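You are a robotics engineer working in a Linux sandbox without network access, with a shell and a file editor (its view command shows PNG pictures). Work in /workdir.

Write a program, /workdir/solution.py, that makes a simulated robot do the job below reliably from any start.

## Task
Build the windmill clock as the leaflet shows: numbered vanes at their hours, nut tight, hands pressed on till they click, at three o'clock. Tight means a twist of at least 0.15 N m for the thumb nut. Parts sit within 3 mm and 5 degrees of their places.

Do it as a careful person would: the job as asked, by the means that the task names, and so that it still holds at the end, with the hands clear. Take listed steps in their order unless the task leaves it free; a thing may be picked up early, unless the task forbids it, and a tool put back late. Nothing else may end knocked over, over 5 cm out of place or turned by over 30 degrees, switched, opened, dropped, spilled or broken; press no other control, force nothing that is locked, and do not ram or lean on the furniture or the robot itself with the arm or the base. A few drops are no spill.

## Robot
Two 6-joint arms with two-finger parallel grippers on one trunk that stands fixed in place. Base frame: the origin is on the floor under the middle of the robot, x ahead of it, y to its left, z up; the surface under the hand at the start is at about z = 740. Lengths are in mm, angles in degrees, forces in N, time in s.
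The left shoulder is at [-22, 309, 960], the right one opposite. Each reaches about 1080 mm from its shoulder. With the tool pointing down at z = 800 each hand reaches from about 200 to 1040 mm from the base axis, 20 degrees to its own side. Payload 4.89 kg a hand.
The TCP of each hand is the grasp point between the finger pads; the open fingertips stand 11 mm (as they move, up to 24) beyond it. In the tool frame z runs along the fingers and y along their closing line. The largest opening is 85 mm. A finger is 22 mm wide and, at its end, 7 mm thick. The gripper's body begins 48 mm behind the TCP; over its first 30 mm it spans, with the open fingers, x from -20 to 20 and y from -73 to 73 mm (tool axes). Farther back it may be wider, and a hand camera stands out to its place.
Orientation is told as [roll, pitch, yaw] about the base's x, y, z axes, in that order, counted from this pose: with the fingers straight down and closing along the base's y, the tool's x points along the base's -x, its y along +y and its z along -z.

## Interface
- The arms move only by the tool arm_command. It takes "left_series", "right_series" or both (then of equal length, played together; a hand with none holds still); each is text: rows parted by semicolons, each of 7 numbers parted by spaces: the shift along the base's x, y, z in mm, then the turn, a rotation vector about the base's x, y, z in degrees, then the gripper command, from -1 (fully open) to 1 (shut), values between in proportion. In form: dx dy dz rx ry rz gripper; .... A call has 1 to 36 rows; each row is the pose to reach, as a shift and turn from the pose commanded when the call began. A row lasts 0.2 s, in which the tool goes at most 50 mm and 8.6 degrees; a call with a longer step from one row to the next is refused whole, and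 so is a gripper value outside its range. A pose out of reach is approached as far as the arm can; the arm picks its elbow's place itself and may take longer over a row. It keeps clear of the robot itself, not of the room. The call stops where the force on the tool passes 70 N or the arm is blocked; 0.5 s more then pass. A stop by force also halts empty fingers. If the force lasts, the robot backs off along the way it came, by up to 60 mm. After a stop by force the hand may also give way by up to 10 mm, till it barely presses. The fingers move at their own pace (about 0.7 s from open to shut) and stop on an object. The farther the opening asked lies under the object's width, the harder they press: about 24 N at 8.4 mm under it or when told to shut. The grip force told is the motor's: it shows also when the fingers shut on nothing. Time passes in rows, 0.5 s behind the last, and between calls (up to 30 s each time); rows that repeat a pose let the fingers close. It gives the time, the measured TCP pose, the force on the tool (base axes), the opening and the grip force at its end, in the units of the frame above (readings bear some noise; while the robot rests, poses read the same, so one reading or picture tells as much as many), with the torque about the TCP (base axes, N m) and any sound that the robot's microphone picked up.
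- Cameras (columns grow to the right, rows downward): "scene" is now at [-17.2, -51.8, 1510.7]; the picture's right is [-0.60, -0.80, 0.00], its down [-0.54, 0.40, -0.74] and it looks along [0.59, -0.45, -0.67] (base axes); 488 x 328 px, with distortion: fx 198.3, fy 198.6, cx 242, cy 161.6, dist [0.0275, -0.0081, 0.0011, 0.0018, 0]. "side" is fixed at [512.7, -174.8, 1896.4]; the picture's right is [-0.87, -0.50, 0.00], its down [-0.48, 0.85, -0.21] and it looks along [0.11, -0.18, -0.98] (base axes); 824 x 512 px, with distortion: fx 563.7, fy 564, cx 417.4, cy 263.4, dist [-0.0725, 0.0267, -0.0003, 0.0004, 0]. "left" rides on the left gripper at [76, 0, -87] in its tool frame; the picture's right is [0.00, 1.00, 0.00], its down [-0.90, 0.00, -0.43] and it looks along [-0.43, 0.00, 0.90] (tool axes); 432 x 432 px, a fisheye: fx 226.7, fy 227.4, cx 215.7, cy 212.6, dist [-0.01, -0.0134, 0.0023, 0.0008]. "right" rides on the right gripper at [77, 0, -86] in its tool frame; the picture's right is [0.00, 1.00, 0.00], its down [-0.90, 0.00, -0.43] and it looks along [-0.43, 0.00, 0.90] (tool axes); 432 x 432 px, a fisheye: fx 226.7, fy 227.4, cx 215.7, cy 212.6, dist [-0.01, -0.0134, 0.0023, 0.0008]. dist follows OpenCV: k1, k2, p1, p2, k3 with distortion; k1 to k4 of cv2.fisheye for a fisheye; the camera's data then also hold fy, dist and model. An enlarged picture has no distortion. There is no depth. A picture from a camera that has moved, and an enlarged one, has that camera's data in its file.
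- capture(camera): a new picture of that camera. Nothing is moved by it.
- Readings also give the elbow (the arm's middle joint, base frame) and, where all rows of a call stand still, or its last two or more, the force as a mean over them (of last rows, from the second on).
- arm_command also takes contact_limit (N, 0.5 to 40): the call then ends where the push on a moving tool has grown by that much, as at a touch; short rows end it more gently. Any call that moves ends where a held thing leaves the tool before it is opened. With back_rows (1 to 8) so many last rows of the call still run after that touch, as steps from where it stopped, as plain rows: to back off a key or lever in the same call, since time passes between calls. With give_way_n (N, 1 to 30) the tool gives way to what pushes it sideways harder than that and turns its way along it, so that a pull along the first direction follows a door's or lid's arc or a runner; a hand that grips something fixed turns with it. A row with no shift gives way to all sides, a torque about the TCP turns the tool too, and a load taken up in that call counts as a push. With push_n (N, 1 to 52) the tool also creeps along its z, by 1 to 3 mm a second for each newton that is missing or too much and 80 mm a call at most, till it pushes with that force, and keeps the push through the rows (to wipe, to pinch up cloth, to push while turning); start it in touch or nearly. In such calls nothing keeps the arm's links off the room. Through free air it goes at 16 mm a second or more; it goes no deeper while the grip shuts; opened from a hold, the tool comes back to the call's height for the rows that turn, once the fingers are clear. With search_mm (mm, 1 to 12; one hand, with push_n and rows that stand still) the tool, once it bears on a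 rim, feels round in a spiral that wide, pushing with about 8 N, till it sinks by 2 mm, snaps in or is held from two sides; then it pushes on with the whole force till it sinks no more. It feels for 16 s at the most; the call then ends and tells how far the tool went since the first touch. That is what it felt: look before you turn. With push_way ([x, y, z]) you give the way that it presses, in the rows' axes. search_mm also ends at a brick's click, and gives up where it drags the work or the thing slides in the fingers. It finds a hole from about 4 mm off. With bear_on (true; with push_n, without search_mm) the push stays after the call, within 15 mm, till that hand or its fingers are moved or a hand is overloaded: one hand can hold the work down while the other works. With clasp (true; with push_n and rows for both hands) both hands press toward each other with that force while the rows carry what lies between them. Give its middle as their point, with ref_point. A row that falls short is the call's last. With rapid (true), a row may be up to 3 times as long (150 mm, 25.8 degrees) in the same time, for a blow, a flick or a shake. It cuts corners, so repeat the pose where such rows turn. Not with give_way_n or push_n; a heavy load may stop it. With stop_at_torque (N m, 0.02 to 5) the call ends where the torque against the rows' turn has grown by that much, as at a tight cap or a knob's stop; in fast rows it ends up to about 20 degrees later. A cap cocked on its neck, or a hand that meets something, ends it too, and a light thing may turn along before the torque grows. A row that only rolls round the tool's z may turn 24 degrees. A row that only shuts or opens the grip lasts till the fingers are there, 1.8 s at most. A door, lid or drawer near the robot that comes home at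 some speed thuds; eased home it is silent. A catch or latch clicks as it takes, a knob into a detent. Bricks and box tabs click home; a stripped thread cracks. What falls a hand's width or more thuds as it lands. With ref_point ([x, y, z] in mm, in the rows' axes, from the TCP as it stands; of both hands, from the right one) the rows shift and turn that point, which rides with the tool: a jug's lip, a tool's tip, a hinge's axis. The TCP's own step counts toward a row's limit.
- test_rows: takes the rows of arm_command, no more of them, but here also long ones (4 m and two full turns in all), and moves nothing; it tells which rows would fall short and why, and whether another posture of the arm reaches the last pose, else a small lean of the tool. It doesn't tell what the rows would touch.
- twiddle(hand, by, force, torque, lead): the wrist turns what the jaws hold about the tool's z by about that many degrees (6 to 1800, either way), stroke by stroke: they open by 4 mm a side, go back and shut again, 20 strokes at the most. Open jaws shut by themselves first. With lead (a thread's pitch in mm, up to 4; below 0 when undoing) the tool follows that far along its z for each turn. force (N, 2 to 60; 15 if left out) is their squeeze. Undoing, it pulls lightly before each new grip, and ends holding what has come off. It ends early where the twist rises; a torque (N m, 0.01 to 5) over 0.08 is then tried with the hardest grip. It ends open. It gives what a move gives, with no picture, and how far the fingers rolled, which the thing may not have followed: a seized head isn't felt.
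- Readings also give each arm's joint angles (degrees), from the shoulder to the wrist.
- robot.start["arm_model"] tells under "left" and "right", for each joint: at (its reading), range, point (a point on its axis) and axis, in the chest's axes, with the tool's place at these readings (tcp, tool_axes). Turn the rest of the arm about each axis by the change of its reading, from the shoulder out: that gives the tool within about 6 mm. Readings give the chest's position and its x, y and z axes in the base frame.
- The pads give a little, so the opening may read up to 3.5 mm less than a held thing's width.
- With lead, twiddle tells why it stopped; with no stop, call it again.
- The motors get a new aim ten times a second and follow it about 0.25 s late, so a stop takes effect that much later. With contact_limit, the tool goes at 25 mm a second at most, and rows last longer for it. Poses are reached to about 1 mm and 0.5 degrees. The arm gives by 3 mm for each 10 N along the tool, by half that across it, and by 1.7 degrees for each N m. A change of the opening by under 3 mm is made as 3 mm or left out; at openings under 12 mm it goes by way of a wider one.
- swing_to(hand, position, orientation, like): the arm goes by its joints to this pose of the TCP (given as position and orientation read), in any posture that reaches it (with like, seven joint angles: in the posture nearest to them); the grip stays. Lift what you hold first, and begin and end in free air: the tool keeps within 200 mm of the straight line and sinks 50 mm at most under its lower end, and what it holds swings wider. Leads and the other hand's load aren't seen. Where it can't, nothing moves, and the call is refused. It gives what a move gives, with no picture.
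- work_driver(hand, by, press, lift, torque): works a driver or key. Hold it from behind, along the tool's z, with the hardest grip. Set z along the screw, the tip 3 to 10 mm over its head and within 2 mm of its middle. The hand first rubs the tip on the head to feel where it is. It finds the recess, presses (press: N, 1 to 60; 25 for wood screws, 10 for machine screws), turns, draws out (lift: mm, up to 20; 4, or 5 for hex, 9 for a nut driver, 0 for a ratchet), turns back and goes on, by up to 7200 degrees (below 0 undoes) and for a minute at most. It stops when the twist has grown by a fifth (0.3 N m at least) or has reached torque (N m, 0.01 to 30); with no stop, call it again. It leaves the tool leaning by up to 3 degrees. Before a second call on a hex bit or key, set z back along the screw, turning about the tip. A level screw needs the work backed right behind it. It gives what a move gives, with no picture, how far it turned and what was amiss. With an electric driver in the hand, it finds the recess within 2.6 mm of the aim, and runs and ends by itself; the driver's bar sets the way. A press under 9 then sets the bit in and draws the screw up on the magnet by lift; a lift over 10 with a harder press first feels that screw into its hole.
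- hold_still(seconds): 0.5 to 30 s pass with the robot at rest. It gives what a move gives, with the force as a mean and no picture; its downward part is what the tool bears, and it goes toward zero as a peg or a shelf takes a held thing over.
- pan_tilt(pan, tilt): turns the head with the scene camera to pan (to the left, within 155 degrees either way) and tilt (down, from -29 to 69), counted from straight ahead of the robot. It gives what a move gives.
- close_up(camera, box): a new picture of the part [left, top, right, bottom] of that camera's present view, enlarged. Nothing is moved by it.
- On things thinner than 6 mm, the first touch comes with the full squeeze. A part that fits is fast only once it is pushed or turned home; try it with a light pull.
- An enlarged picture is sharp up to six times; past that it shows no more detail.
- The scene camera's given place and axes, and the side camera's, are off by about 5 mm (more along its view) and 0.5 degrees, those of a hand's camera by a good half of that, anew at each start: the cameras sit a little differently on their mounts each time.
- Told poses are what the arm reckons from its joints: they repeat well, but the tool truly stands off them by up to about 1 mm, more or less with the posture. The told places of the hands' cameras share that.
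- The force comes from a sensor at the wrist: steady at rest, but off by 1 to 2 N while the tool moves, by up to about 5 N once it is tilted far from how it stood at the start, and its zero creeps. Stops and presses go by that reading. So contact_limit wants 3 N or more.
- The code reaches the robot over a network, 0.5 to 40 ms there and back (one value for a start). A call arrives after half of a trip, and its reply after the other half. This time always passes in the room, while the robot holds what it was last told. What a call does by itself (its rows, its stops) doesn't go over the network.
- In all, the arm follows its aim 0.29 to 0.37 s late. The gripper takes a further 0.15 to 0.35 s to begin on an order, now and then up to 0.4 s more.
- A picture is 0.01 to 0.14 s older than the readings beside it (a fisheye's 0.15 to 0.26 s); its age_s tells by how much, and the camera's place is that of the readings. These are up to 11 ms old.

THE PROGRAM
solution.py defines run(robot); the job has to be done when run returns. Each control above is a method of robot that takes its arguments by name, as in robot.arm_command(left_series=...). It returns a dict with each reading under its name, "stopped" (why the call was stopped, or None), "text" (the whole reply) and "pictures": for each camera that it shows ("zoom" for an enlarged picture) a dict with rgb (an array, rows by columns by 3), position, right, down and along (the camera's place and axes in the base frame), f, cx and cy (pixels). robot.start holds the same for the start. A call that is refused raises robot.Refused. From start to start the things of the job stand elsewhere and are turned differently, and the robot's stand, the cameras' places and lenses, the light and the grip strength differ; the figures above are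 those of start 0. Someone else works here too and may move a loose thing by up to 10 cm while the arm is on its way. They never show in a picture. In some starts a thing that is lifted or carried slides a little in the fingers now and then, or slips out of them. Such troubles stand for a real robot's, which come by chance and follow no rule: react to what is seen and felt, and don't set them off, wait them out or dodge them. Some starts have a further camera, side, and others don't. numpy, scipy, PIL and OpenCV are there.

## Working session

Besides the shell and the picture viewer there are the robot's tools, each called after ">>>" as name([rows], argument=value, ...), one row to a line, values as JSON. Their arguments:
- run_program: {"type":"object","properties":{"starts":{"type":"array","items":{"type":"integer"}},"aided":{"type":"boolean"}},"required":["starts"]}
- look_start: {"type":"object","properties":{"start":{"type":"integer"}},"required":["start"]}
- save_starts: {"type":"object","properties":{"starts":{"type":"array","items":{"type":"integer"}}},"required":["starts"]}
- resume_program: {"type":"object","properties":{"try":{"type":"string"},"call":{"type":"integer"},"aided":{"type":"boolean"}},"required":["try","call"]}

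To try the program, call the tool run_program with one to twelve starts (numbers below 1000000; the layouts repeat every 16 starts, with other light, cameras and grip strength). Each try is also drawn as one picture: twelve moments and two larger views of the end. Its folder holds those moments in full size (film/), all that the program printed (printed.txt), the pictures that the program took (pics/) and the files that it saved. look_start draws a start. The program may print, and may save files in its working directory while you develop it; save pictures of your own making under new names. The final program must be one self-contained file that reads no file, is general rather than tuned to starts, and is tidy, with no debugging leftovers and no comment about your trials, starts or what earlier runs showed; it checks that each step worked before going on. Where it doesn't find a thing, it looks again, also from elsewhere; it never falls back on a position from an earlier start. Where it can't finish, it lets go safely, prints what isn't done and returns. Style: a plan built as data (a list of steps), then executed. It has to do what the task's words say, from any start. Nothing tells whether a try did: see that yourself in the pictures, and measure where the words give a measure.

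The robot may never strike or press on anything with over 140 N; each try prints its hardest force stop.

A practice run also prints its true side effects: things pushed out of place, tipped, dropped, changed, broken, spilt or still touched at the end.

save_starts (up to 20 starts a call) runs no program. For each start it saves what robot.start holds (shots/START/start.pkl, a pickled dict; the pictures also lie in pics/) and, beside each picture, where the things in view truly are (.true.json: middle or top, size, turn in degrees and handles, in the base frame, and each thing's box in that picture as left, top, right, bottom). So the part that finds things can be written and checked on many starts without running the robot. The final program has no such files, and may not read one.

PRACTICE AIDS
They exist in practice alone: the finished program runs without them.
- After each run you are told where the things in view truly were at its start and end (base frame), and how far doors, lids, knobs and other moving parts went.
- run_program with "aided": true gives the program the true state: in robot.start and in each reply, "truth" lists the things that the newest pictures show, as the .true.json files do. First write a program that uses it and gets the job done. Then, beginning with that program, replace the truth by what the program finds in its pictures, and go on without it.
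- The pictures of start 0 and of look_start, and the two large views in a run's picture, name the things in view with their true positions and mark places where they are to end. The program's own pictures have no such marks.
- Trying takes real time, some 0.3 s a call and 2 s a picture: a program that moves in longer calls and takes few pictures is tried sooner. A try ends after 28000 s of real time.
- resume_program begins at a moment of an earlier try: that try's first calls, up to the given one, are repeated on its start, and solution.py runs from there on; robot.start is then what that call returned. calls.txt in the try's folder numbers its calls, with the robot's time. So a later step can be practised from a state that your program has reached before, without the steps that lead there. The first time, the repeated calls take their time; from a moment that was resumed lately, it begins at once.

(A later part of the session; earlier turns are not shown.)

```bash
cd /workdir && cat src/a_head.py src/b_shapes.py
```

```text
"""Builds the windmill clock: vanes, hub cover, thumb nut, hour hand and minute hand.

Parts are found by fitting their edges in the hand cameras' pictures. Each is picked up, measured
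again in the fingers, set on its place under a force limit and checked before the next step begins.
Lengths are in mm and angles in degrees; a pose is a 4 x 4 matrix in the robot's base frame.
"""
import functools
import itertools
from collections import Counter, namedtuple

import cv2
import numpy as np
from scipy.spatial import ConvexHull, KDTree
from scipy.spatial.transform import Rotation

# What to do, in the leaflet's order: a method of Job, the kind of part and the hour at which it points.
Step = namedtuple("Step", "action kind hour", defaults=(None, None))
PLAN = [
    Step("look_round"),
    Step("draw_frame_near"),
    Step("set_vane", "III", 3),
    Step("set_vane", "VI", 6),
    Step("set_vane", "IX", 9),
    *(Step("set_vane", "plain", hour) for hour in (1, 2, 4, 5, 7, 8, 10, 11)),
    Step("check_parts"),
    Step("set_cover", "cover", 12),
    Step("start_nut", "nut", 12),
    Step("check_parts"),
    Step("tighten_nut", "nut", 12),
    Step("press_hand", "hour hand", 3),
    Step("press_hand", "minute hand", 12),
    Step("put_frame_back"),
    Step("check_parts"),
]

TABLE = 740.0          # rough height of the table top
BOARD_THICKNESS = 9.0
FULL_OPENING = 85.0


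class Trouble(Exception):
    """A step did not go as planned; it may be tried again."""


# ---------------------------------------------------------------- poses

def rigid(rotation=np.eye(3), place=(0, 0, 0)):
    pose = np.eye(4)
    pose[:3, :3], pose[:3, 3] = rotation, place
    return pose


def turn(x=0.0, y=0.0, z=0.0):
    """The pose that turns by this rotation vector."""
    return rigid(Rotation.from_rotvec([x, y, z], degrees=True).as_matrix())


def shift(x=0.0, y=0.0, z=0.0):
    return rigid(place=(x, y, z))


def level(x, y, z, yaw=0.0):
    return shift(x, y, z) @ turn(z=yaw)


def nudged(pose, change):
    """The pose shifted by change[:3] and turned about its own origin by change[3:], base axes."""
    return rigid(turn(*change[3:])[:3, :3] @ pose[:3, :3], pose[:3, 3] + change[:3])


def difference(pose, start):
    """The change that nudges start to pose."""
    spin = Rotation.from_matrix(pose[:3, :3] @ start[:3, :3].T).as_rotvec(degrees=True)
    return np.r_[pose[:3, 3] - start[:3, 3], spin]


def apply(pose, points):
    return np.asarray(points, float) @ pose[:3, :3].T + pose[:3, 3]


def lean(pose):
    """How far the pose's z axis is from the vertical, up or down."""
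    return np.degrees(np.arccos(np.clip(abs(pose[..., 2, 2]), 0, 1)))


def heading(pose):
    return np.degrees(np.arctan2(pose[1, 0], pose[0, 0]))


def wrapped(angle, period=360.0):
    return (angle + period / 2) % period - period / 2


def unit(vectors):
    return vectors / np.maximum(norm(vectors, axis=-1, keepdims=True), 1e-9)


inv, norm = np.linalg.inv, np.linalg.norm
DOWN = turn(y=180)     # the tool with its fingers straight down, closing along the base's y


# ---------------------------------------------------------------- shapes

class Shape:
    """A thing as points along its edges, round shafts (foot, head, radius) and convex lumps."""

    def __init__(self, points=(), tangents=(), shafts=(), lumps=()):
        self.points, self.tangents = np.reshape(points, (-1, 3)), np.reshape(tangents, (-1, 3))
        self.shafts, self.lumps = list(shafts), list(lumps)

    def __add__(self, other):
        return Shape(np.vstack([self.points, other.points]),
                     np.vstack([self.tangents, other.tangents]),
                     self.shafts + other.shafts, self.lumps + other.lumps)

    def at(self, pose):
        shafts = [(apply(pose, foot), apply(pose, head), r) for foot, head, r in self.shafts]
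        back = inv(pose)
        return Shape(apply(pose, self.points), self.tangents @ pose[:3, :3].T, shafts,
                     [planes @ back for planes in self.lumps])

    def clearance(self, points):
        """About how near the points come to the lumps; below zero if one is inside."""
        return min((points @ planes[:, :3].T + planes[:, 3]).max(1).min(initial=np.inf)
                   for planes in self.lumps)

    def surface(self):
        """Points on its edges and all over its upper faces."""
        def inside(points):
            return np.any([(points @ planes[:, :3].T + planes[:, 3]).max(1) < 0 for planes in self.lumps], axis=0)

        x, y, z = self.points.T
        grid = np.array(list(itertools.product(np.arange(x.min(), x.max(), 6), np.arange(y.min(), y.max(), 6),
                                               np.unique(z.round(1)))))
        return np.vstack([self.points, grid[inside(grid - (0, 0, 0.2)) & ~inside(grid + (0, 0, 0.2))]])

    def hides(self, points, eye):
        hidden = np.zeros(len(points), bool)
        for planes in self.lumps:
            outside = points @ planes[:, :3].T + planes[:, 3] + 0.15
            rate = (eye - points) @ planes[:, :3].T + 1e-9
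            crossing = -outside / rate
            hidden |= (np.where(rate < 0, crossing, 0).max(1).clip(0)
                       < np.where(rate > 0, crossing, 1).min(1).clip(None, 1))
        return hidden

    def edges(self, eye):
        """The points and tangents of the edges and shaft outlines that face the eye."""
        points, tangents = [self.points], [self.tangents]
        for foot, head, radius in self.shafts:
            axis = unit(head - foot)
            toward = eye - foot - axis * np.dot(eye - foot, axis)
            sine = min(radius / max(norm(toward), 1e-6), 1)
            count = int(norm(head - foot) / 1.5)
            stem = foot + np.outer((np.arange(count) + 0.5) / count, head - foot)
            for side in (-1, 1):
                aside = side * np.sqrt(1 - sine ** 2) * np.cross(axis, unit(toward))
                points.append(stem + radius * (sine * unit(toward) + aside))
                tangents.append(np.tile(axis, (count, 1)))
        points, tangents = np.vstack(points), np.vstack(tangents)
        seen = ~self.hides(points, eye)
        return points[seen], tangents[seen]


def joined(shapes):
    return sum(shapes, Shape())


def circle(radius, corners=96):
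    angles = np.arange(corners) * 2 * np.pi / corners
    return radius * np.c_[np.cos(angles), np.sin(angles)]


def mirrored(half):
    """An outline from its half on one side of the x axis."""
    return np.array(half + [(x, -y) for x, y in half[::-1] if y])


def rectangle(x, y):
    return mirrored([(-x, y), (x, y)])


def rim(outline, z, step=2.5):
    loop = np.c_[np.vstack([outline, outline[:1]]), np.full(len(outline) + 1, z)]
    sides = np.diff(loop, axis=0)
    ends = np.cumsum(norm(sides, axis=1))
    count = max(10, round(ends[-1] / step))
    along = (np.arange(count) + 0.5) * ends[-1] / count
    side = np.searchsorted(ends, along)
    tangents = unit(sides[side])
    return Shape(loop[side + 1] - tangents * (ends[side] - along)[:, None], tangents)


def lump(corners):
    return Shape(lumps=[np.unique(ConvexHull(corners).equations.round(6), axis=0)])


def block(outline, bottom, top):
    return lump([(x, y, z) for x, y in outline for z in (bottom, top)])


def slab(outline, bottom, top, step=2.5):
    return rim(outline, bottom, step) + rim(outline, top, step) + block(outline, bottom, top)


def shaft(radius, bottom, top):
    return (block(circle(radius, 24 if radius > 5 else 8), bottom, top)
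            + Shape(shafts=[(np.array([0, 0, bottom]), np.array([0, 0, top]), radius)]))


def disc(radius, bottom, top, step=2.5):
    return shaft(radius, bottom, top) + rim(circle(radius), bottom, step) + rim(circle(radius), top, step)


def hole(radius, z, x=0.0):
    return rim(circle(radius) + (x, 0), z, 1.5)


def fingertip(width):
    """How far the fingertips stand beyond the TCP at this opening."""
    return np.interp(width, [0, 20, 30, 40, 50, 65, 85], [23.8, 24, 23.3, 22.2, 20.7, 17.5, 11])


@functools.lru_cache(None)
def gripper(width):
    """The fingers, their links and the body in the tool frame, with points on the outer corners."""
    half, tip = width / 2, fingertip(width)
    pad = [(half, tip), (half + 7, tip), (half + 14, tip - 20), (half + 14, tip - 38), (half, tip - 38)]
    links = [(half + 6, tip - 32), (half + 20, tip - 32), (half + 31, -48), (12, -48)]
    shape = block(rectangle(20, 73), -78, -48) + rim(rectangle(20, 73), -48, 10)
    for side in (-1, 1):
        shape += lump([(x, side * y, z) for x in (-11, 11) for y, z in pad])
        shape += lump([(x, side * y, z) for x in (-19, 19) for y, z in links])
        shape += rim(rectangle(11, 3.5) + (0, side * (half + 3.5)), tip, 2)
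    return shape


CAMERA_HOUSING = slab(rectangle(40, 25) + (60, 0), -115, -68, 10)
VANE = (slab(mirrored([(-59.9, 6.9), (54.1, 24), (56.2, 23.8), (58.1, 22.8), (59.4, 21.1), (59.8, 19)]), 0, 8.8)
        + hole(2.85, 8.8, -49) + hole(2.85, 8.8, 18))
COVER = disc(55.7, 0, 5.1, 4) + disc(19.9, 5.1, 15.2) + hole(4.35, 15.2)
NUT = slab(circle(13.5, 12), 0, 10, 1.4) + hole(4.3, 10)
HUB = shaft(9, 0, 8.5) + rim(circle(9), 0, 1.5) + rim(circle(9), 9.2, 1.5)
HOUR_HAND = HUB + hole(3.05, 8.5) + slab(mirrored([(0, 2.3), (51.9, 9), (74.2, 0)]), 0, 1.3)
MINUTE_HAND = HUB + hole(2, 8.5) + slab(mirrored([(0, 2.6), (75.6, 6.1), (108.2, 0)]), 0, 1.3)
SPINDLE_TOP = 75.0
RIM_RADIUS, DIAL_RADIUS = 117.8, 153.0        # of the wheel, and of the vanes' ends
THREAD_LENGTH, THREAD_PITCH = 7.7, 1.25       # the nut's way down the spindle, and for each turn
BOARD_SIZE = np.array([350.0, 900.0])
BOARD = slab(rectangle(*BOARD_SIZE / 2), -BOARD_THICKNESS, 0, 6)


def clock_frame():
    """The wheel with its pins and spindle: origin on the board, x toward twelve o'clock."""
    inner, outer = circle(102.6, 24), circle(RIM_RADIUS, 24)
    shape = disc(53.5, 0, 20, 4) + shaft(4, 20, 55) + disc(2.85, 57, 67.5, 1) + shaft(1.75, 67.5, SPINDLE_TOP)
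    shape += joined(rim(circle(radius), z, 5) for radius in (101.6, RIM_RADIUS) for z in (1, 20))
    shape += joined(block([inner[k], outer[k], outer[k - 1], inner[k - 1]], 1, 20) for k in range(24))
    shape += joined(slab(mirrored([(50, 6), (104, 6)]), 4, 17.5, 4).at(turn(z=a)) for a in (0, 120, 240))
    pin = shaft(2.4, 20, 24.6) + rim(circle(2.4), 20) + rim(circle(1.15), 28)
    return shape + joined(pin.at(turn(z=a) @ shift(r)) for a in range(0, 360, 30) for r in (43, 110))


FRAME = clock_frame()
NUMERALS = {  # strokes from bottom to top, as places along the line of writing
    "III": [(-6.5, -6.5), (0, 0), (6.5, 6.5)],
    "VI": [(-3.7, -9), (-3.7, 1.6), (8.3, 8.3)],
    "IX": [(-8.3, -8.3), (-1.6, 9), (9, -1.6)],
}


Grasp = namedtuple("Grasp", "cost tool width opening")
STYLES = ([(0, 1.5, 16, 0), (0, 1.5, 9, 6), (0, 3, 9, 12), (0, 4.5, 9, 24)]     # roll, gap, room, cost
          + [(roll, 4, 12, 25 + abs(roll)) for roll in (-18, -12, -6, 6, 12, 18)])


@functools.lru_cache(None)
def tilted_tool(roll, pitch):
    return turn(x=roll) @ turn(y=pitch) @ DOWN


def grasps(foot, width, height, cost=0.0, touch=0.0, pitches=(*range(-30, 55, 6), -9, 9)):
    """Tool poses in a part's frame that grip two sides which rise from the foot, and meet them at x = touch.

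    The tool may pitch about the closing line and roll across it. The higher fingertip stays by a gap
    over the foot, and the fingers come down with some room to spare.
    """
    found = []
    for pitch, (roll, gap, room, extra) in itertools.product(pitches, STYLES):
        sine = np.sin(np.radians(pitch))
        middle = gap + 11 * abs(sine)
        if middle - touch * sine < height - 3.4:
            tips = foot @ shift(z=middle - width / 2 * np.sin(np.radians(abs(roll)))) @ tilted_tool(roll, pitch)
            found.append(Grasp(cost + extra + 0.3 * abs(pitch), tips @ shift(z=-fingertip(width)),
                               round(width), round(width) + room))
    return found


def vane_grasps(x):
    """A vane tapers: the pads' corners hold it toward its wide end, or, less surely, their edges if steep."""
    cost = 0.25 * abs(x - 15)
    return (grasps(level(x, 0, 0), 35.3 + 0.3 * x, 8.8, cost, 11)
            + grasps(level(x, 0, 0, 180), 35.3 + 0.3 * x, 8.8, cost, -11)
            + grasps(level(x, 0, 0, 180), 32.3 + 0.3 * x, 8.8, cost + 40, 11, (48, 54)))


def hub_grasps(yaw):
    """A hand is held by its hub; a finger may stand over its blade."""
    blade = 1.5 * bool(yaw % 180)
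    return [grasp for x in (0, -4, 4, -7, 7)
            for grasp in grasps(turn(z=yaw) @ shift(x, 0, blade), 18, 9.3 - blade, 5 * blade + 2 * abs(x), -x)]


def nut_grasps(yaw):
    return [grasp for x in (0, -5, 5) for grasp in grasps(turn(z=yaw + 15) @ shift(x), 26, 10, 2 * abs(x), -x)]


class Model:
    """A kind of part.

    face is the height of its plainest outline and symmetry the turn after which it looks the same.
    seat is where it sits on the wheel when it points at twelve, hover the height at which it is lined up
    with the seat, and most_lean how far the tool may lean there. dark are points at which it is black.
    """

    def __init__(self, shape, face, symmetry, seat, hover, most_lean, grasps, dark=()):
        self.shape, self.face, self.symmetry, self.dark = shape, face, symmetry, dark
        self.seat, self.rise, self.most_lean = seat, hover - seat[2, 3], most_lean
        self.grasps = list(itertools.chain(*grasps))
        self.costs, self.tools = np.array([g.cost for g in self.grasps]), np.array([g.tool for g in self.grasps])


def hand_model(shape, height):
    length = shape.points[:, 0].max()
    dark = np.vstack([hole(5.5, 0).points[::3], np.linspace((12, 0, 0), (0.85 * length, 0, 0), 12)])
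    return Model(shape, 0.7, 360, shift(z=height), 82, 13, map(hub_grasps, YAWS), dark)


YAWS = range(0, 360, 30)
VANE_MODEL = Model(VANE, 8.8, 360, shift(92, 0, 20), 38, 19, map(vane_grasps, range(-39, 43, 9)))
MODELS = {
    **{name: VANE_MODEL for name in (*NUMERALS, "plain")},
    "cover": Model(COVER, 5.1, 30, shift(z=29.8), 82, 19, (grasps(level(0, 0, 5.1, yaw), 40, 10) for yaw in YAWS)),
    "nut": Model(NUT, 10, 30, shift(z=45), 82, 13, map(nut_grasps, YAWS)),
    "hour hand": hand_model(HOUR_HAND, 57.4),
    "minute hand": hand_model(MINUTE_HAND, 68),
}


class Part:
    """A part and its pose; score tells how well it was seen."""

    def __init__(self, kind, pose, score=1.0):
        self.kind, self.pose, self.score, self.model = kind, pose, score, MODELS[kind]

    @property
    def points(self):
        return apply(self.pose, self.model.shape.points)

    @property
    def surface(self):
        return apply(self.pose, self.model.shape.surface)

    @property
    def middle(self):
        points = self.model.shape.points
        return apply(self.pose, (points.min(0) + points.max(0)) / 2)

    def is_at(self, other):
        """Whether the two can only be the same thing."""
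        turned = abs(wrapped(heading(self.pose) - heading(other.pose), self.model.symmetry))
        if self.model is not other.model:
            return norm((self.pose - other.pose)[:3, 3]) < 6
        return norm((self.middle - other.middle)[:2]) < (30 if turned < 20 else 12)


def seat(kind, hour):
    return turn(z=-30 * hour) @ MODELS[kind].seat
```

```bash
cd /workdir && cat src/c_vision.py src/d_arm.py
```

```text
# ---------------------------------------------------------------- pictures

Match = namedtuple("Match", "score pose")
# How far a fitted pose may stray from its guess: shifts along x, y, z and turns about them.
FIXED = np.full(6, 0.01)
FLAT = np.array([30, 30, 0.01, 0.01, 0.01, 30])
LEVEL = np.array([30, 30, 10, 0.01, 0.01, 30])
FREE = np.array([30, 30, 4, 12, 12, 30])
MOUNT = np.array([3, 3, 7, 0.4, 0.4, 0.4])


def best_of(matches):
    return max(matches, key=lambda match: match.score, default=Match(0.0, np.eye(4)))


class Camera:
    """Takes enlarged pictures; mount is how the camera truly sits, relative to its told place."""

    def __init__(self, robot, name):
        self.robot, self.name, self.mount = robot, name, np.eye(4)
        self.native = robot.start["pictures"][name]
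        self.size = np.array(self.native["rgb"].shape[1::-1])

    def picture(self, place=None, points=None, hand=Shape()):
        """A picture of the whole view, or of these points as the camera sees them from its place."""
        low, high = np.zeros(2), self.size
        if points is not None:
            local = apply(inv(place), points)
            slope = norm(local[:, :2], axis=1) / np.maximum(local[:, 2], 1)
            spread = np.arctan(slope).clip(0, 0.95) if self.native["model"] == "fisheye" else slope
            pixels = (unit(local[:, :2]) * spread[:, None] * self.native["f"]
                      + (self.native["cx"], self.native["cy"])).clip(0, self.size)
            half = np.maximum(np.ptp(pixels, axis=0) / 2 + 6, 40)
            middle = ((pixels.min(0) + pixels.max(0)) / 2)
            low, high = (middle - half).clip(0), np.minimum(middle + half, self.size)
        reply = self.robot.close_up(camera=self.name, box=[int(v) for v in (*low, *high)])
        return Picture(reply["pictures"]["zoom"], self, hand)


def told_place(data):
    return rigid(np.transpose([data["right"], data["down"], data["along"]]), data["position"])


class Picture:
    """A picture without distortion; hand is the shape of the gripper that stands in its way."""

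    def __init__(self, data, camera, hand):
        self.colours = cv2.GaussianBlur(data["rgb"].astype(np.float32), (0, 0), 0.8)
        self.told, self.camera, self.hand = told_place(data), camera, hand
        self.focal, self.middle = data["f"], np.array([data["cx"], data["cy"]]) - 0.25     # to pixel centres

    @property
    def place(self):
        return self.told @ self.camera.mount

    def project(self, points):
        local = apply(inv(self.place), points)
        return local[..., :2] / np.maximum(local[..., 2:], 1) * self.focal + self.middle

    def shows(self, points):
        pixels = self.project(points)
        shown = ((pixels > 2) & (pixels < np.subtract(self.colours.shape[1::-1], 3))).all(-1)
        shown[shown] = ~self.hand.hides(points[shown], self.place[:3, 3])
        return shown

    def sample(self, pixels):
        return cv2.remap(self.colours, pixels.astype(np.float32), None, cv2.INTER_LINEAR,
                         borderMode=cv2.BORDER_REPLICATE)

    def edges_across(self, pixels, normals, reach):
        """Edges on a line across each pixel: their offsets and strengths from 0 to 1."""
        offsets = np.arange(-np.ceil(reach) - 2, np.ceil(reach) + 3)
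        line = pixels[:, None] + offsets[:, None] * normals[:, None]
        aside = 1.5 * normals[:, None, ::-1] * (1, -1)
        before, on, after = (self.sample(line + k * aside) for k in (-1, 0, 1))
        profile = (before + on + after) / 3
        slope = norm(profile[:, 2:] - profile[:, :-2], axis=-1) / 2
        low, peak, high = slope[:, :-2], slope[:, 1:-1], slope[:, 2:]
        drift = norm(after - before, axis=-1)[:, 2:-2] / 3
        faint = 1.8 + 0.012 * profile[:, 2:-2].mean(-1)
        strength = (peak ** 2 - 2 * drift ** 2).clip(0) / (peak ** 2 + faint ** 2)
        fine = 0.5 * (low - high) / np.minimum(low - 2 * peak + high, -1e-6)
        return offsets[2:-2] + fine.clip(-1, 1), strength * (peak >= low) * (peak > high)


class Trace:
    """The edges that one picture shows near those of a shape, within reach (mm) of them."""

    def __init__(self, picture, shape, pose, reach, others):
        eye = picture.place[:3, 3]
        points, tangents = shape.edges(apply(inv(pose), eye))
        placed = apply(pose, points)
        seen = picture.shows(placed)
        seen[seen] = ~others.hides(placed[seen], eye)
        self.picture, self.points, self.share = picture, points[seen], seen.mean()
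        if seen.any():
            self.pixels = picture.project(placed[seen])
            along = picture.project(apply(pose, self.points + tangents[seen])) - self.pixels
            scale = picture.focal / np.median(norm(placed[seen] - eye, axis=1))
            self.normals = unit(along)[:, ::-1] * (1, -1)
            self.weights = (norm(along, axis=1) / scale).clip(0, 1)
            self.reach = max(reach * scale, 3)
            self.offsets, self.strengths = picture.edges_across(self.pixels, self.normals, self.reach)

    def gaps(self, pose, spread):
        """How far the edges found lie from the shape's, and how likely each is the right one."""
        moved = ((self.picture.project(apply(pose, self.points)) - self.pixels) * self.normals).sum(1)
        gaps = self.offsets - moved[:, None]
        return gaps, self.strengths * np.exp(-0.5 * (gaps / spread) ** 2)

    def equations(self, pose, spread):
        """Weighted rows for a change of the pose and of the camera's mount, and their right side."""
        gaps, likely = self.gaps(pose, spread)
        total = likely.sum(1) + 1e-9
        place, placed = self.picture.place, apply(pose, self.points)
        local = apply(inv(place), placed)
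        slope = np.c_[self.normals, -(self.normals * local[:, :2]).sum(1) / local[:, 2]]
        slope *= self.picture.focal / local[:, 2:]
        pull = slope @ place[:3, :3].T
        rows = np.c_[pull, np.radians(np.cross(placed - pose[:3, 3], pull)),
                     -slope, -np.radians(np.cross(local, slope))]
        weight = np.sqrt(self.weights * total / (total + 0.3)) / (0.5 + spread)
        return rows * weight[:, None], (likely * gaps).sum(1) / total * weight


def fit(shape, guess, pictures, slack, reach, others=Shape(), calibrate=False):
    """Moves the shape from the guess until its edges lie on those in the pictures.

    The score is the share of its edges found there. With calibrate, the camera's mount is fitted too.
    """
    pose, camera = guess, pictures[0].camera
    firmness = 1 / np.r_[slack[:5], FIXED[5] if shape is COVER else slack[5], MOUNT]     # the cover is round
    free = 12 if calibrate else 6
    for near, rounds in ((reach, 8), (reach / 4, 4), (0, 3)):
        traces = [Trace(picture, shape, pose, near, others) for picture in pictures]
        traces = [trace for trace in traces if len(trace.points) >= 8]
        if sum(max(trace.share, len(trace.points) / 400) for trace in traces) < 0.2:
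            return Match(0.0, guess)
        for progress in np.linspace(1, 0, rounds):
            rows, sides = zip(*(t.equations(pose, (t.reach / 2.5) ** progress) for t in traces))
            drift = np.r_[difference(pose, guess), difference(camera.mount, np.eye(4))]
            rows = np.vstack([*rows, np.diag(firmness)])[:, :free]
            change = np.linalg.solve(rows.T @ rows, rows.T @ np.r_[(*sides, -drift * firmness)])
            pose = nudged(pose, change[:6])
            if calibrate:
                camera.mount = camera.mount @ nudged(np.eye(4), change[6:])
    found = np.concatenate([trace.gaps(pose, 1.0)[1].max(1) for trace in traces])
    return Match(np.average(found, weights=np.concatenate([t.weights for t in traces])), pose)


def flatten(pictures, plane, half, pixel):
    """What the pictures show of a plane around its origin; rows go along its x, columns along y."""
    x, y = np.meshgrid(*(np.arange(-h, h + pixel / 2, pixel) for h in half), indexing="ij")
    points = apply(plane, np.stack([x, y, 0 * x], -1))
    image, known = np.zeros((*x.shape, 3), np.float32), np.zeros(x.shape, bool)
    for picture in pictures:
        new = ~known
        new[new] = picture.shows(points[new])
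        image[new], known = picture.sample(picture.project(points))[new], known | new
    return image, known


def sightings(shape, face, pictures, plane, half, pixel, turns=range(0, 360, 5), count=6, dark=()):
    """Likely poses of a shape that lies on the plane, by the outline that it has at the height face.

    At the points dark, if any, the shape is darker than what lies around it.
    """
    image, known = flatten(pictures, plane @ shift(z=face), half, pixel)
    tone = np.log(cv2.GaussianBlur(image, (0, 0), 0.7) + 25)
    dx, dy = (cv2.Sobel(tone, cv2.CV_32F, *order) / 8 for order in ((0, 1), (1, 0)))
    xx, xy, yy = (cv2.GaussianBlur((a * b).sum(-1), (0, 0), 0.8) for a, b in ((dx, dx), (dx, dy), (dy, dy)))
    known = cv2.erode(known.astype(np.float32), np.ones((7, 7)))
    points, tangents = shape.edges(np.array([0, 0, 1e4]))
    chosen = np.flatnonzero((abs(points[:, 2] - face) < 1) & (abs(tangents[:, 2]) < 0.5))
    chosen = chosen[::1 + len(chosen) // 70]
    points, ways = points[chosen], np.degrees(np.arctan2(tangents[chosen, 1], tangents[chosen, 0]))
    middle = points.mean(0) * (1, 1, 0)
    margin = int(norm(points - middle, axis=1).max() / pixel) + 2
    fields = []
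    for angle in np.radians(np.arange(0, 180, 15)):
        c, s = np.cos(angle), np.sin(angle)
        across = s * s * xx - 2 * s * c * xy + c * c * yy
        field = (4 * across - 3 * (xx + yy)).clip(0) / (across + 0.025 ** 2) * known
        field = cv2.dilate(field.astype(np.float32), np.ones((3, 3)))
        fields.append(np.pad(cv2.GaussianBlur(field, (0, 0), 0.8), margin))
    darkness = cv2.morphologyEx(tone.max(-1), cv2.MORPH_BLACKHAT, np.ones((int(26 / pixel) | 1,) * 2))
    darkness = np.pad((darkness / 0.35).clip(0, 1), margin)

    def mean_under(layers, spots, yaw):
        steps = np.rint(apply(turn(z=yaw), spots - middle) / pixel).astype(int) + margin
        return sum(layer[row:row + len(known), column:column + known.shape[1]]
                   for layer, (row, column, _) in zip(layers, steps)) / len(steps)

    scores = np.array([mean_under([fields[round(way / 15) % 12] for way in ways + yaw], points, yaw)
                       * (mean_under(itertools.repeat(darkness), dark, yaw) if len(dark) else 1) for yaw in turns])
    best, found = scores.max(0), []
    while len(found) < count and best.max() > 0.3:
        row, column = np.unravel_index(best.argmax(), best.shape)
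        yaw = turns[scores[:, row, column].argmax()]
        pose = plane @ level(row * pixel - half[0], column * pixel - half[1], 0, yaw) @ shift(*-middle)
        found.append(Match(best.max(), pose))
        cv2.circle(best, (int(column), int(row)), int(20 / pixel), 0, -1)
    return found


def numeral(pictures, pose):
    """Reads a vane's numeral; one without is "plain"."""
    image, known = flatten(pictures, pose @ shift(42, 0, 9), (15, 16), 0.5)
    grey = image.mean(-1)[:, ::-1]
    paper = cv2.morphologyEx(grey, cv2.MORPH_CLOSE, np.ones((1, 17)))
    ink = (1 - (grey + 5) / (paper + 5)).astype(np.float32)
    if known.mean() < 0.9:
        return None
    if np.percentile(ink, 90) < 0.15:
        return "plain"
    likeness = {}
    for name, strokes in NUMERALS.items():
        pattern = np.zeros((51, 55), np.float32)
        for bottom, top in strokes:
            cv2.line(pattern, (round(27 + 2 * bottom), 3), (round(27 + 2 * top), 47), 1, 5)
        pattern = cv2.GaussianBlur(pattern, (0, 0), 1.2)
        likeness[name] = cv2.matchTemplate(ink, pattern, cv2.TM_CCOEFF_NORMED).max()
    best = max(likeness, key=likeness.get)
    return best if likeness[best] > 0.55 else None


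# ---------------------------------------------------------------- arms

Posture = namedtuple("Posture", "spare roll bearing forearm")


class Arm:
    """One arm: its reach, its straight moves, its gripper and its camera."""

    WRIST_LIMIT = 166.0    # the last joint is kept this near the middle of its range
    SPARE_REACH = 9.0
    LOWEST_WRIST = TABLE + 120

    def __init__(self, link, side):
        self.link, self.side = link, side
        model = link.robot.start["arm_model"][side]
        joints = np.array(model["point"]) + link.reading["chest position"]
        across = np.array(model["axis"][1])
        flat = joints - np.outer(joints @ across, across)
        self.base = joints[0]
        self.offset = np.dot(joints[6] - joints[0], across)
        self.length = norm(flat[3] - flat[1]) + norm(flat[4] - flat[3])
        self.knuckle = norm((flat[6] - flat[5])[:2])
        self.hand_length = model["point"][5][2] - model["tcp"][2]
        self.aim = self.pose
        self.opening = FULL_OPENING
        self.camera = Camera(link.robot, side)
        self.lens = inv(self.pose) @ told_place(self.camera.native)
        self.calibrated = False

    def read(self, name):
        return self.link.reading[f"{self.side}_{name}"]

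    @property
    def pose(self):
        spin = Rotation.from_euler("xyz", self.read("orientation"), degrees=True).as_matrix()
        return rigid(spin, self.read("position")) @ DOWN

    @property
    def width(self):
        return self.read("width")

    def posture(self, poses):
        """For tool poses: the reach to spare, the hand's roll, the arm's bearing and the forearm's end."""
        along, camera_side = poses[..., :3, 2], poses[..., :3, 0]
        wrist = poses[..., :3, 3] - self.hand_length * along - self.base
        radius = np.maximum(norm(wrist[..., :2], axis=-1), abs(self.offset) + 1)
        bearing = np.arctan2(wrist[..., 1], wrist[..., 0]) - np.arcsin(self.offset / radius)
        across = np.stack([-np.sin(bearing), np.cos(bearing), 0 * bearing], -1)
        outward = unit(np.cross(along, across))
        knuckle = wrist - self.knuckle * outward - self.offset * across
        stretch = norm(knuckle, axis=-1)
        roll = np.arctan2((np.cross(outward, camera_side) * along).sum(-1),
                          -(outward * camera_side).sum(-1))
        height = np.minimum(wrist[..., 2], knuckle[..., 2]) + self.base[2]
        spare = np.min([self.length - stretch, stretch - 180, height - self.LOWEST_WRIST], axis=0)
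        return Posture(spare, np.degrees(roll), np.degrees(bearing), knuckle + self.base)

    def reaches(self, poses, spare=SPARE_REACH, wrist=WRIST_LIMIT):
        posture = self.posture(poses)
        return (posture.spare >= spare) & (abs(posture.roll) <= wrist)

    def line(self, start, end, step=45.0):
        """Poses from start to end, a row apart; the wrist turns the way that its range allows."""
        def split(pose):
            axis = np.cross([0, 0, -1], pose[:3, 2])
            tilt, posture = unit(axis) * lean(pose), self.posture(pose)
            return tilt, heading(turn(*-tilt) @ pose @ DOWN), posture.roll + posture.bearing

        (tilt0, yaw0, round0), (tilt1, yaw1, round1) = split(start), split(end)
        spin = round1 - round0 + wrapped(yaw1 - yaw0 - (round1 - round0))
        travel = end[:3, 3] - start[:3, 3]
        count = 1 + int(max(norm(travel) / step, np.hypot(spin, norm(tilt1 - tilt0)) / 7.8))
        return [shift(*(start[:3, 3] + s * travel)) @ turn(*(tilt0 + s * (tilt1 - tilt0)))
                @ turn(z=yaw0 + s * spin) @ DOWN for s in np.arange(1, count + 1) / count]

    def follow(self, poses, **options):
        """Goes through the poses, one a row. Returns why it stopped early, or None."""
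        poses = list(poses) + [poses[-1]]
        command = 1 - 2 * np.clip(self.opening / FULL_OPENING, 0, 1)
        while poses:
            rows = [difference(pose, self.aim) for pose in poses[:36]]
            rows = list(itertools.takewhile(lambda row: norm(row[3:]) < 150, rows))
            text = "; ".join(" ".join(f"{v:.3f}" for v in (*row, command)) for row in rows)
            stopped = self.link.call("arm_command", **{f"{self.side}_series": text}, **options)
            done, poses = poses[:len(rows)], poses[len(rows):]
            if stopped:
                way = [nudged(start, s * difference(end, start))
                       for start, end in zip([self.aim] + done, done) for s in np.linspace(0, 1, 17)]
                nearest = min(way, key=lambda pose: norm(difference(pose, self.pose)))
                self.aim = nearest if "row's line" in stopped else self.pose
                return stopped
            off = difference(self.pose, done[-1])
            fell_short = norm(off[:3]) > 6 + 0.7 * norm(self.read("wrist_force")) or norm(off[3:]) > 3
            self.aim = self.pose if fell_short else done[-1]
        return None

    def move(self, *targets, step=45.0, **options):
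        poses = [self.aim]
        for target in targets:
            if abs(difference(target, poses[-1])).max() > 0.05:
                poses += self.line(poses[-1], target, step)
        return self.follow(poses[1:] or poses, **options)

    def within_reach(self, pose):
        """The pose, drawn toward the arm's base as far as needed."""
        short = max(self.SPARE_REACH / 2 - self.posture(pose).spare, 0)
        return shift(*unit((self.base - pose[:3, 3]) * (1, 1, 0)) * 1.2 * short) @ pose

    def travel(self, pose, height):
        """Up to this height at least, across and down to the pose."""
        height = max(height, min(self.aim[2, 3], pose[2, 3]))
        above = [self.within_reach(shift(z=max(height - p[2, 3], 0)) @ p) for p in (self.aim, pose)]
        if self.move(*above, pose):
            raise Trouble(f"the {self.side} arm met something on its way")

    def set_opening(self, opening):
        self.opening = opening
        command = 1 - 2 * np.clip(opening / FULL_OPENING, 0, 1)
        self.link.call("arm_command", **{f"{self.side}_series": f"0 0 0 0 0 0 {command:.3f}"})

    def picture(self, points=None):
        if self.link.last != "hold_still":
            self.link.call("hold_still", seconds=0.5)
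            if norm(difference(self.pose, self.aim)[:3]) > 1.5 + 0.55 * norm(self.read("wrist_force")):
                self.aim = self.pose       # at rest and unloaded, the tool stands where it is aimed
        return self.camera.picture(self.pose @ self.lens, points, gripper(round(self.width)).at(self.pose))


class Link:
    """The robot's controls, with the newest readings and what has been heard."""

    def __init__(self, robot):
        self.robot, self.reading, self.last, self.heard = robot, robot.start, None, ""

    @property
    def clicked(self):
        return "snap" in self.heard or "click" in self.heard

    def call(self, control, **arguments):
        try:
            self.reading = getattr(self.robot, control)(**arguments)
        except self.robot.Refused as refusal:
            raise Trouble(f"{control} was refused: {refusal}") from None
        self.last = control
        self.heard += f" {self.reading.get('heard') or ''}"
        return self.reading["stopped"]
```

```bash
cd /workdir && cat src/e_scene.py
```

```text
# ---------------------------------------------------------------- where things are

def box(centre, *half):
    """The corners of a box around a point, or around a pose's origin."""
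    corners = np.array(list(itertools.product(*((-h, h) for h in half))), float)
    return apply(centre, corners) if np.ndim(centre) == 2 else corners + centre


def around(points, margin):
    return (points[::5, None] + box(np.zeros(3), margin, margin, 0)).reshape(-1, 3)


class Scene:
    """What is known of the board, the wheel and the loose parts, and how it is found out."""

    HAND_CORNERS = np.array([(x, y, z, 1) for x, y in rectangle(25, 73) for z in (-48, -240)]
                            + [(105, y, -90, 1) for y in (-25, 25)]).T
    BEYOND = 150.0             # no part of an arm goes farther beyond the board's ends: a wall may be there
    FOREARM = 53.0             # half of its thickness
    TRAVEL_HEIGHT = 125.0      # of the TCP over the board: the fingers clear the spindle
    FOUND = 0.55               # the least score of a part that counts as seen
    WHEEL_FOUND = 0.4
    STATIONS = [(0, -330, 0), (0, 330, 0), (0, 0, 0),      # x, y and yaw on the board, to survey from
                (40, -440, 90), (40, 440, 90), (0, -150, 90), (0, 150, 90)]

    def __init__(self, link):
        self.link, self.arms = link, [Arm(link, "right"), Arm(link, "left")]
        self.board = self.wheel = self.working = None
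        self.mounted = [("plain", 12)]     # kinds and hours; the vane for twelve comes mounted
        self.loose = []
        self.leads = []                    # places at which a part went missing
        self.ghosts = []                   # parts that were not there on a closer look

    @property
    def clock(self):
        return FRAME + joined(MODELS[kind].shape.at(seat(kind, hour)) for kind, hour in self.mounted)

    @property
    def seated(self):
        return [Part(kind, self.wheel @ seat(kind, hour)) for kind, hour in self.mounted]

    def mount(self, kind, hour):
        """Notes that a part which was loose now belongs to the clock."""
        self.mounted.append((kind, hour))
        self.loose = [part for part in self.loose if not (part.kind == kind and part.is_at(self.seated[-1]))]

    def heights(self, points, margin=0.0):
        """How high the points are over the board, widened by the margin, or over the table."""
        local = apply(inv(self.board), points)
        return local[..., 2] + BOARD_THICKNESS * (abs(local[..., :2]) > BOARD_SIZE / 2 + margin).any(-1)

    def strain(self, arm, tools):
        """What tool poses cost: more where the hand sticks out over the board's edges, infinite out of bounds."""
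        corners = (inv(self.board) @ tools @ self.HAND_CORNERS)[..., :2, :]
        behind = corners[..., 0, :].max(-1) - BOARD_SIZE[0] / 2
        beside = abs(corners[..., 1, :]).max(-1) - BOARD_SIZE[1] / 2
        forearm = abs(apply(inv(self.board), arm.posture(tools).forearm)[..., 1]) + self.FOREARM - BOARD_SIZE[1] / 2
        allowed = arm.reaches(tools) & (np.maximum(beside, forearm) < self.BEYOND)
        return np.where(allowed, 1.5 * (behind - 15).clip(0) + 0.3 * (beside - 70).clip(0), np.inf)

    def travel(self, arm, pose):
        """Moves the empty hand to the pose, once the other arm is out of the way."""
        if self.working is not arm:
            self.park(self.arms[arm is self.arms[0]])
            self.working = arm
        arm.travel(pose, self.board[2, 3] + self.TRAVEL_HEIGHT)

    def park(self, arm):
        pose = level(*arm.base[:2] * (1, 0.85) + (380, 0), TABLE + 290) @ DOWN
        if abs(difference(pose, arm.aim)).max() > 5:
            arm.travel(pose, TABLE + 200)

    def viewpoint(self, arm, target, distance, yaws, least_tilt=0):
        """The best pose from which the arm's camera looks down on the target, and its cost."""
        outward = np.cross((0, 0, -1), unit((target - arm.base) * (1, 1, 0)))
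        options = list(itertools.product(range(least_tilt, 41, 10), enumerate(yaws)))
        back = shift(*-arm.lens[:3, 3] - distance * unit(np.array([-0.14, 0, 1])))
        poses = np.array([shift(*target) @ turn(*outward * tilt) @ turn(z=yaw) @ DOWN @ back
                          for tilt, (_, yaw) in options])
        costs = [tilt + 2 * rank for tilt, (rank, _) in options] + self.strain(arm, poses)
        return costs.min(), poses[costs.argmin()]

    def view(self, target, distance, yaws=None, arm=None, least_tilt=0):
        """Brings a hand's camera over the target. Returns that arm."""
        choices = []
        for each in [arm] if arm else self.arms:
            near = heading(each.aim @ DOWN) + np.array([0, 40, -40, 80, -80, 130, -130, 180])
            cost, pose = self.viewpoint(each, target, distance, near if yaws is None else yaws, least_tilt)
            cost += 0.05 * norm(target - each.base) + 15 * (each is not self.working)
            choices.append((cost, pose, each))
        cost, pose, arm = min(choices, key=lambda choice: choice[0])
        if cost == np.inf:
            raise Trouble(f"no camera gets a view of {target.round()}")
        if not arm.calibrated:
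            self.calibrate(arm)
        self.travel(arm, pose)
        return arm

    # ------------------------------------------------------------ the wheel

    def spot_wheel(self):
        """Finds the wheel roughly, from wherever the cameras are; else from other places."""
        head, plane = Camera(self.link.robot, "scene"), level(700, -100, TABLE + BOARD_THICKNESS)
        for pan in (None, 0, -45, 45):
            if pan is not None:
                self.link.call("pan_tilt", pan=pan, tilt=45)
                for arm, side in zip(self.arms, (-1, 1)):
                    arm.travel(level(450, side * (350 - abs(pan) * 3), TABLE + 330) @ DOWN, TABLE + 300)
            whole = head.picture()
            cameras = [lambda points: head.picture(whole.told, points)] + [a.picture for a in self.arms]
            for picture, closer in zip([whole, None, None], cameras):
                for rough in sightings(self.clock, 20, [picture or closer(None)], plane, (450, 800), 4, count=3):
                    match = self.search_wheel([closer(box(rough.pose, 170, 170, 20))], rough.pose, 40)
                    if match.score > self.WHEEL_FOUND:
                        self.wheel = self.board = match.pose
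                        return
        raise Trouble("the clock frame is nowhere to be seen")

    def search_wheel(self, pictures, near, reach):
        clock = self.clock
        guesses = sightings(clock, 20, pictures, near, (130 + reach, 130 + reach), 2, count=3)
        score, pose = best_of(fit(clock, shift(z=z) @ guess.pose, pictures, LEVEL, 6)
                              for guess in guesses for z in (-10, 0, 10))
        hours = round(wrapped(heading(near) - heading(pose)) / 30)
        unturned = fit(clock, pose @ turn(z=30 * hours), pictures, LEVEL, 3)
        if unturned.score > score - 0.06:      # a full wheel looks much the same at every hour
            score, pose = unturned
        return Match(score, level(*pose[:2, 3], near[2, 3], heading(pose)))

    def find_wheel(self, arm=None):
        """Looks for the wheel around the place where it was."""
        for distance, tilt in ((300, 0), (400, 10)):
            viewer = self.view(self.wheel[:3, 3], distance, arm=arm, least_tilt=tilt)
            match = self.search_wheel([viewer.picture(box(self.wheel, 200, 240, 20))], self.wheel, 130)
            if match.score > self.WHEEL_FOUND:
                self.wheel = match.pose
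                return
        raise Trouble("the clock frame is not where it was")

    def calibrate(self, arm):
        """Finds how the camera sits on the hand, from several views of the wheel."""
        arm.calibrated = True
        try:
            self.find_wheel(arm)
            pictures = []
            for distance, yaw, tilt in ((260, 0, 0), (190, 100, 0), (210, 0, 30), (190, -100, 0)):
                yaw += arm.posture(arm.aim).bearing
                self.view(apply(self.wheel, (0, 0, 20)), distance, [yaw, yaw + 25, yaw - 25], arm, tilt)
                pictures += [arm.picture(box(self.wheel @ shift(z=20), h, h, 10)) for h in (125, 55)]
            self.adjust(arm.camera, pictures)
        except Trouble:
            arm.calibrated, arm.camera.mount = False, np.eye(4)
            raise

    def adjust(self, camera, pictures):
        clock, trials = self.clock, []
        for depth in (-12, -6, 0, 6, 12):
            camera.mount = shift(z=depth)
            trials.append((fit(clock, self.wheel, pictures[::2], LEVEL, 7, calibrate=True), camera.mount))
        match, camera.mount = max(trials, key=lambda trial: trial[0].score)
        start = level(*match.pose[:2, 3], self.wheel[2, 3], heading(match.pose))
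        wheel = fit(clock, start, pictures, LEVEL * (1, 1, 0.2, 1, 1, 1), 3, calibrate=True).pose
        if min(fit(clock, wheel, [picture], FIXED, 0).score for picture in pictures) < 0.3:
            raise Trouble(f"the {camera.name} camera could not be calibrated")
        self.wheel, self.board = wheel, shift(z=wheel[2, 3] - self.board[2, 3]) @ self.board

    def track_wheel(self, pictures, others=Shape()):
        """Takes the wheel's pose anew from pictures in which it is about where it was.

        Others hide a part of it and cast shadows on the rest: then less of it has to show.
        """
        clock = self.clock
        match = fit(clock, self.wheel, pictures, FLAT, 5, others)
        if match.score < self.FOUND:
            moves = [turn(z=yaw) for yaw in (-8, -4, 4, 8)] + [shift(*step) for step in circle(7, 6)]
            guesses = [match.pose] + [self.wheel @ move for move in moves]
            match = best_of([match] + [fit(clock, guess, pictures, FLAT, 5, others) for guess in guesses])
        if match.score < self.WHEEL_FOUND - 0.1 * bool(others.lumps):
            raise Trouble("the wheel is not where it was")
        self.wheel = match.pose

    def is_seated(self, kind, hour, pictures, rise=0.0):
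        """Whether the pictures show this part on its seat, or by rise above it."""
        model, place = MODELS[kind], shift(z=rise) @ self.wheel @ seat(kind, hour)
        above = joined(MODELS[other].shape.at(self.wheel @ seat(other, at)) for other, at in self.mounted
                       if MODELS[other].seat[2, 3] > model.seat[2, 3])
        guesses = [place @ turn(z=yaw) for yaw in ((0,) if model.symmetry == 360 else (-10, 0, 10))]
        flat, free = (best_of(fit(model.shape, guess, pictures, slack, 3, above) for guess in guesses)
                      for slack in (FLAT, FREE))
        seen = free if free.score > flat.score + 0.15 else flat
        off, lifted = difference(seen.pose, place), apply(seen.pose - place, model.shape.points)[:, 2].max()
        return (seen.score > 0.45 and norm(off[:2]) < 2.5 and off[2] < 2 and lifted < 4.5
                and (model.symmetry < 360 or abs(off[5]) < 3))

    def amiss(self):
        """The mounted parts that none of several views shows on their seats."""
        doubtful = self.mounted[1:]
        for yaw in (0, 120, -120):
            if doubtful:
                yaws = heading(self.wheel) + yaw + np.array([0, 30, -30, 60, -60])
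                arm = self.view(apply(self.wheel, (0, 0, 30)), 250, yaws, least_tilt=20 * (yaw == 0))
                self.track_wheel([arm.picture(box(self.wheel @ shift(z=25), 150, 150, 0))])
                doubtful = [place for place in doubtful if not self.confirms(arm, *place)]
        return doubtful

    def confirms(self, arm, kind, hour):
        part = Part(kind, self.wheel @ seat(kind, hour))
        pictures = [arm.picture(around(part.points, 10))]
        return (self.is_seated(kind, hour, pictures)
                and (kind not in NUMERALS or numeral(pictures, part.pose) in (kind, None)))

    # ------------------------------------------------------------ loose parts

    def from_spindle(self, points):
        """How near to the spindle the points come, seen from above."""
        return norm(points[..., :2] - self.wheel[:2, 3], axis=-1).min(-1)

    def on_wheel(self, part):
        return self.from_spindle(part.points) < DIAL_RADIUS + 7

    def on_spindle(self, part):
        return self.from_spindle(part.pose[None, :3, 3]) < 6

    def locate(self, guess, pictures):
        """Fits a part near the guess: lying flat, else leaning on the board's edge, else on other things."""
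        shape, eye, pivot = guess.model.shape, pictures[0].place[:3, 3], guess.middle
        pictures = [picture for picture in pictures if picture.shows(guess.points).mean() > 0.1] or pictures
        flat = shift(*pivot) @ turn(z=heading(guess.pose)) @ shift(*-apply(inv(guess.pose), pivot))
        crowded = self.on_wheel(guess) or any(
            not part.is_at(guess) and KDTree(part.points[:, :2]).query(guess.points[:, :2])[0].min() < 2
            for part in self.loose)

        def raised(pose, height):
            return shift(*(pivot - eye) * height / (pivot - eye)[2]) @ pose

        def resting(pose, height=0):
            for _ in range(2):
                pose = raised(pose, height - self.heights(apply(pose, shape.points)).min())
            return pose

        def tilted(*angles):
            return [shift(*pivot) @ turn(*angle * way) @ shift(*-pivot) @ flat
                    for angle in angles for way in circle(1, 8)]

        def likely(match, stage):
            points = apply(match.pose, shape.points)
            sunk, afloat = -self.heights(points, -2.5).min(), self.heights(points, 2.5).min() * (not crowded)
            doubt = 0.04 * stage + 0.03 * max(sunk - 2, afloat - 2, 0) + 0.004 * max(lean(match.pose) - 20, 0)
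            return Match(match.score - doubt, match.pose)

        top = self.board[2, 3] - flat[2, 3]
        board = BOARD.at(shift(z=-1.5) @ self.board)
        beside_rim = RIM_RADIUS - 8 < self.from_spindle(guess.points) < DIAL_RADIUS + 20
        roof = self.clock.at(self.wheel) if beside_rim else Shape()
        stages = [(FLAT, board + roof, [raised(flat, top), raised(flat, top - BOARD_THICKNESS)]),
                  (FREE, board, [guess.pose] + [resting(pose) for pose in tilted(8, 20, 35)])]
        if crowded:
            stages.append((FREE, board, [resting(pose, h) for pose in [flat] + tilted(15) for h in (10, 20, 32, 50)]))
        best = Match(0.0, guess.pose)
        for stage, (slack, others, starts) in enumerate(stages):
            if best.score < 0.8:
                best = best_of([best] + [likely(fit(shape, start, pictures, slack, 4, others), stage)
                                         for start in starts])
        kind = numeral(pictures, best.pose) if guess.model is VANE_MODEL else guess.kind
        return Part(kind or guess.kind, best.pose, best.score - 0.12 * (kind is None))

    def sighted(self, kind, pictures, plane, half, count):
        model = MODELS[kind]
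        turns = range(0, model.symmetry, 5)
        return [Part(kind, pose, score) for score, pose in
                sightings(model.shape, model.face, pictures, plane, half, 1.3, turns, count, model.dark)]

    def recognise(self, pictures, plane, half, kinds):
        """The loose parts of these kinds that the pictures show around the plane's origin."""
        vanes = any(MODELS[kind] is VANE_MODEL for kind in kinds)
        guesses = self.sighted("plain", pictures, plane, half, 20) if vanes else []
        for kind in kinds:
            if MODELS[kind] is not VANE_MODEL:
                guesses += self.sighted(kind, pictures, plane, half, 5)
        mounted, found = self.seated, []
        for guess in sorted(guesses, key=lambda part: -part.score):
            sure = [part for part in mounted + found if part.score > 0.75]
            if guess.score > 0.45 and not any(guess.is_at(part) for part in sure):
                found.append(self.locate(guess, pictures))
                found[-1].score -= 0.1 * sum(found[-1].is_at(ghost) for ghost in self.ghosts)
        found = sorted(found, key=lambda part: -part.score)
        return [part for k, part in enumerate(found) if part.score > self.FOUND
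                and not any(part.is_at(other) for other in mounted + found[:k])]

    def survey(self, x, y, yaw):
        """Notes the loose parts around this place on the board."""
        wanted = Counter(kind for kind, _ in {step[1:] for step in PLAN if step.kind} - set(self.mounted))
        plane, half = self.board @ level(x, y, 0, yaw), (220, 270)
        arm = self.view(plane[:3, 3], 500, heading(plane) + np.array([0, 180, 30, -30]))
        tiles = [arm.picture(box(plane @ shift(*corner), 115, 140, 0)) for corner in rectangle(105, 130)]
        edges = fit(BOARD, self.board, tiles, FLAT, 15)
        if edges.score > 0.5 and abs(y) > 250:
            self.board = edges.pose
        found = self.recognise(tiles, plane, half, list(wanted))
        found += [part for part in self.loose if not any(part.is_at(other) for other in found)
                  and (self.on_spindle(part) or (abs(apply(inv(plane), part.middle)[:2]) + 50 > half).any())]
        found.sort(key=lambda part: -part.score)
        self.loose = [part for k, part in enumerate(found)
                      if [other.kind for other in found[:k]].count(part.kind) < wanted[part.kind]]

    def examine(self, part, arm):
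        """Looks at a loose part from the hand over it. Returns it as it is now, or None if it is gone."""
        pictures = [arm.picture(around(part.points, 18))]
        seen = self.locate(part, pictures)
        if seen.score < 0.7:
            plane = level(*part.middle[:2], part.pose[2, 3])
            others = [self.locate(guess, pictures) for guess in self.sighted(part.kind, pictures, plane, (80, 80), 3)]
            seen = max([seen] + [other for other in others if norm(other.middle - part.middle) < 30],
                       key=lambda each: each.score)
        if seen.score < self.FOUND:
            self.ghosts.append(part)
            self.lose(part)
            return None
        self.loose = [other for other in self.loose if other is not part and not other.is_at(seen)] + [seen]
        return seen

    def inspect(self, part):
        """Examines a loose part from straight above; what no camera gets a view of is no part of the clock."""
        try:
            return self.examine(part, self.view(part.middle, 280))
        except Trouble:
            self.ghosts.append(part)
            self.lose(part)
            raise

    def lose(self, part):
        self.loose.remove(part)
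        self.leads.append(part.middle)

    def find(self, kind):
        """Follows the leads, then searches the whole board, until a loose part of this kind is known."""
        while self.leads:
            self.survey(*apply(inv(self.board), self.leads.pop())[:2].clip(-350, 350) * (0.3, 1), 0)
        for station in self.STATIONS:
            if any(part.kind == kind for part in self.loose):
                return
            self.survey(*station)
        if not any(part.kind == kind for part in self.loose):
            self.ghosts.clear()
            raise Trouble(f"no {kind} is to be seen")
```

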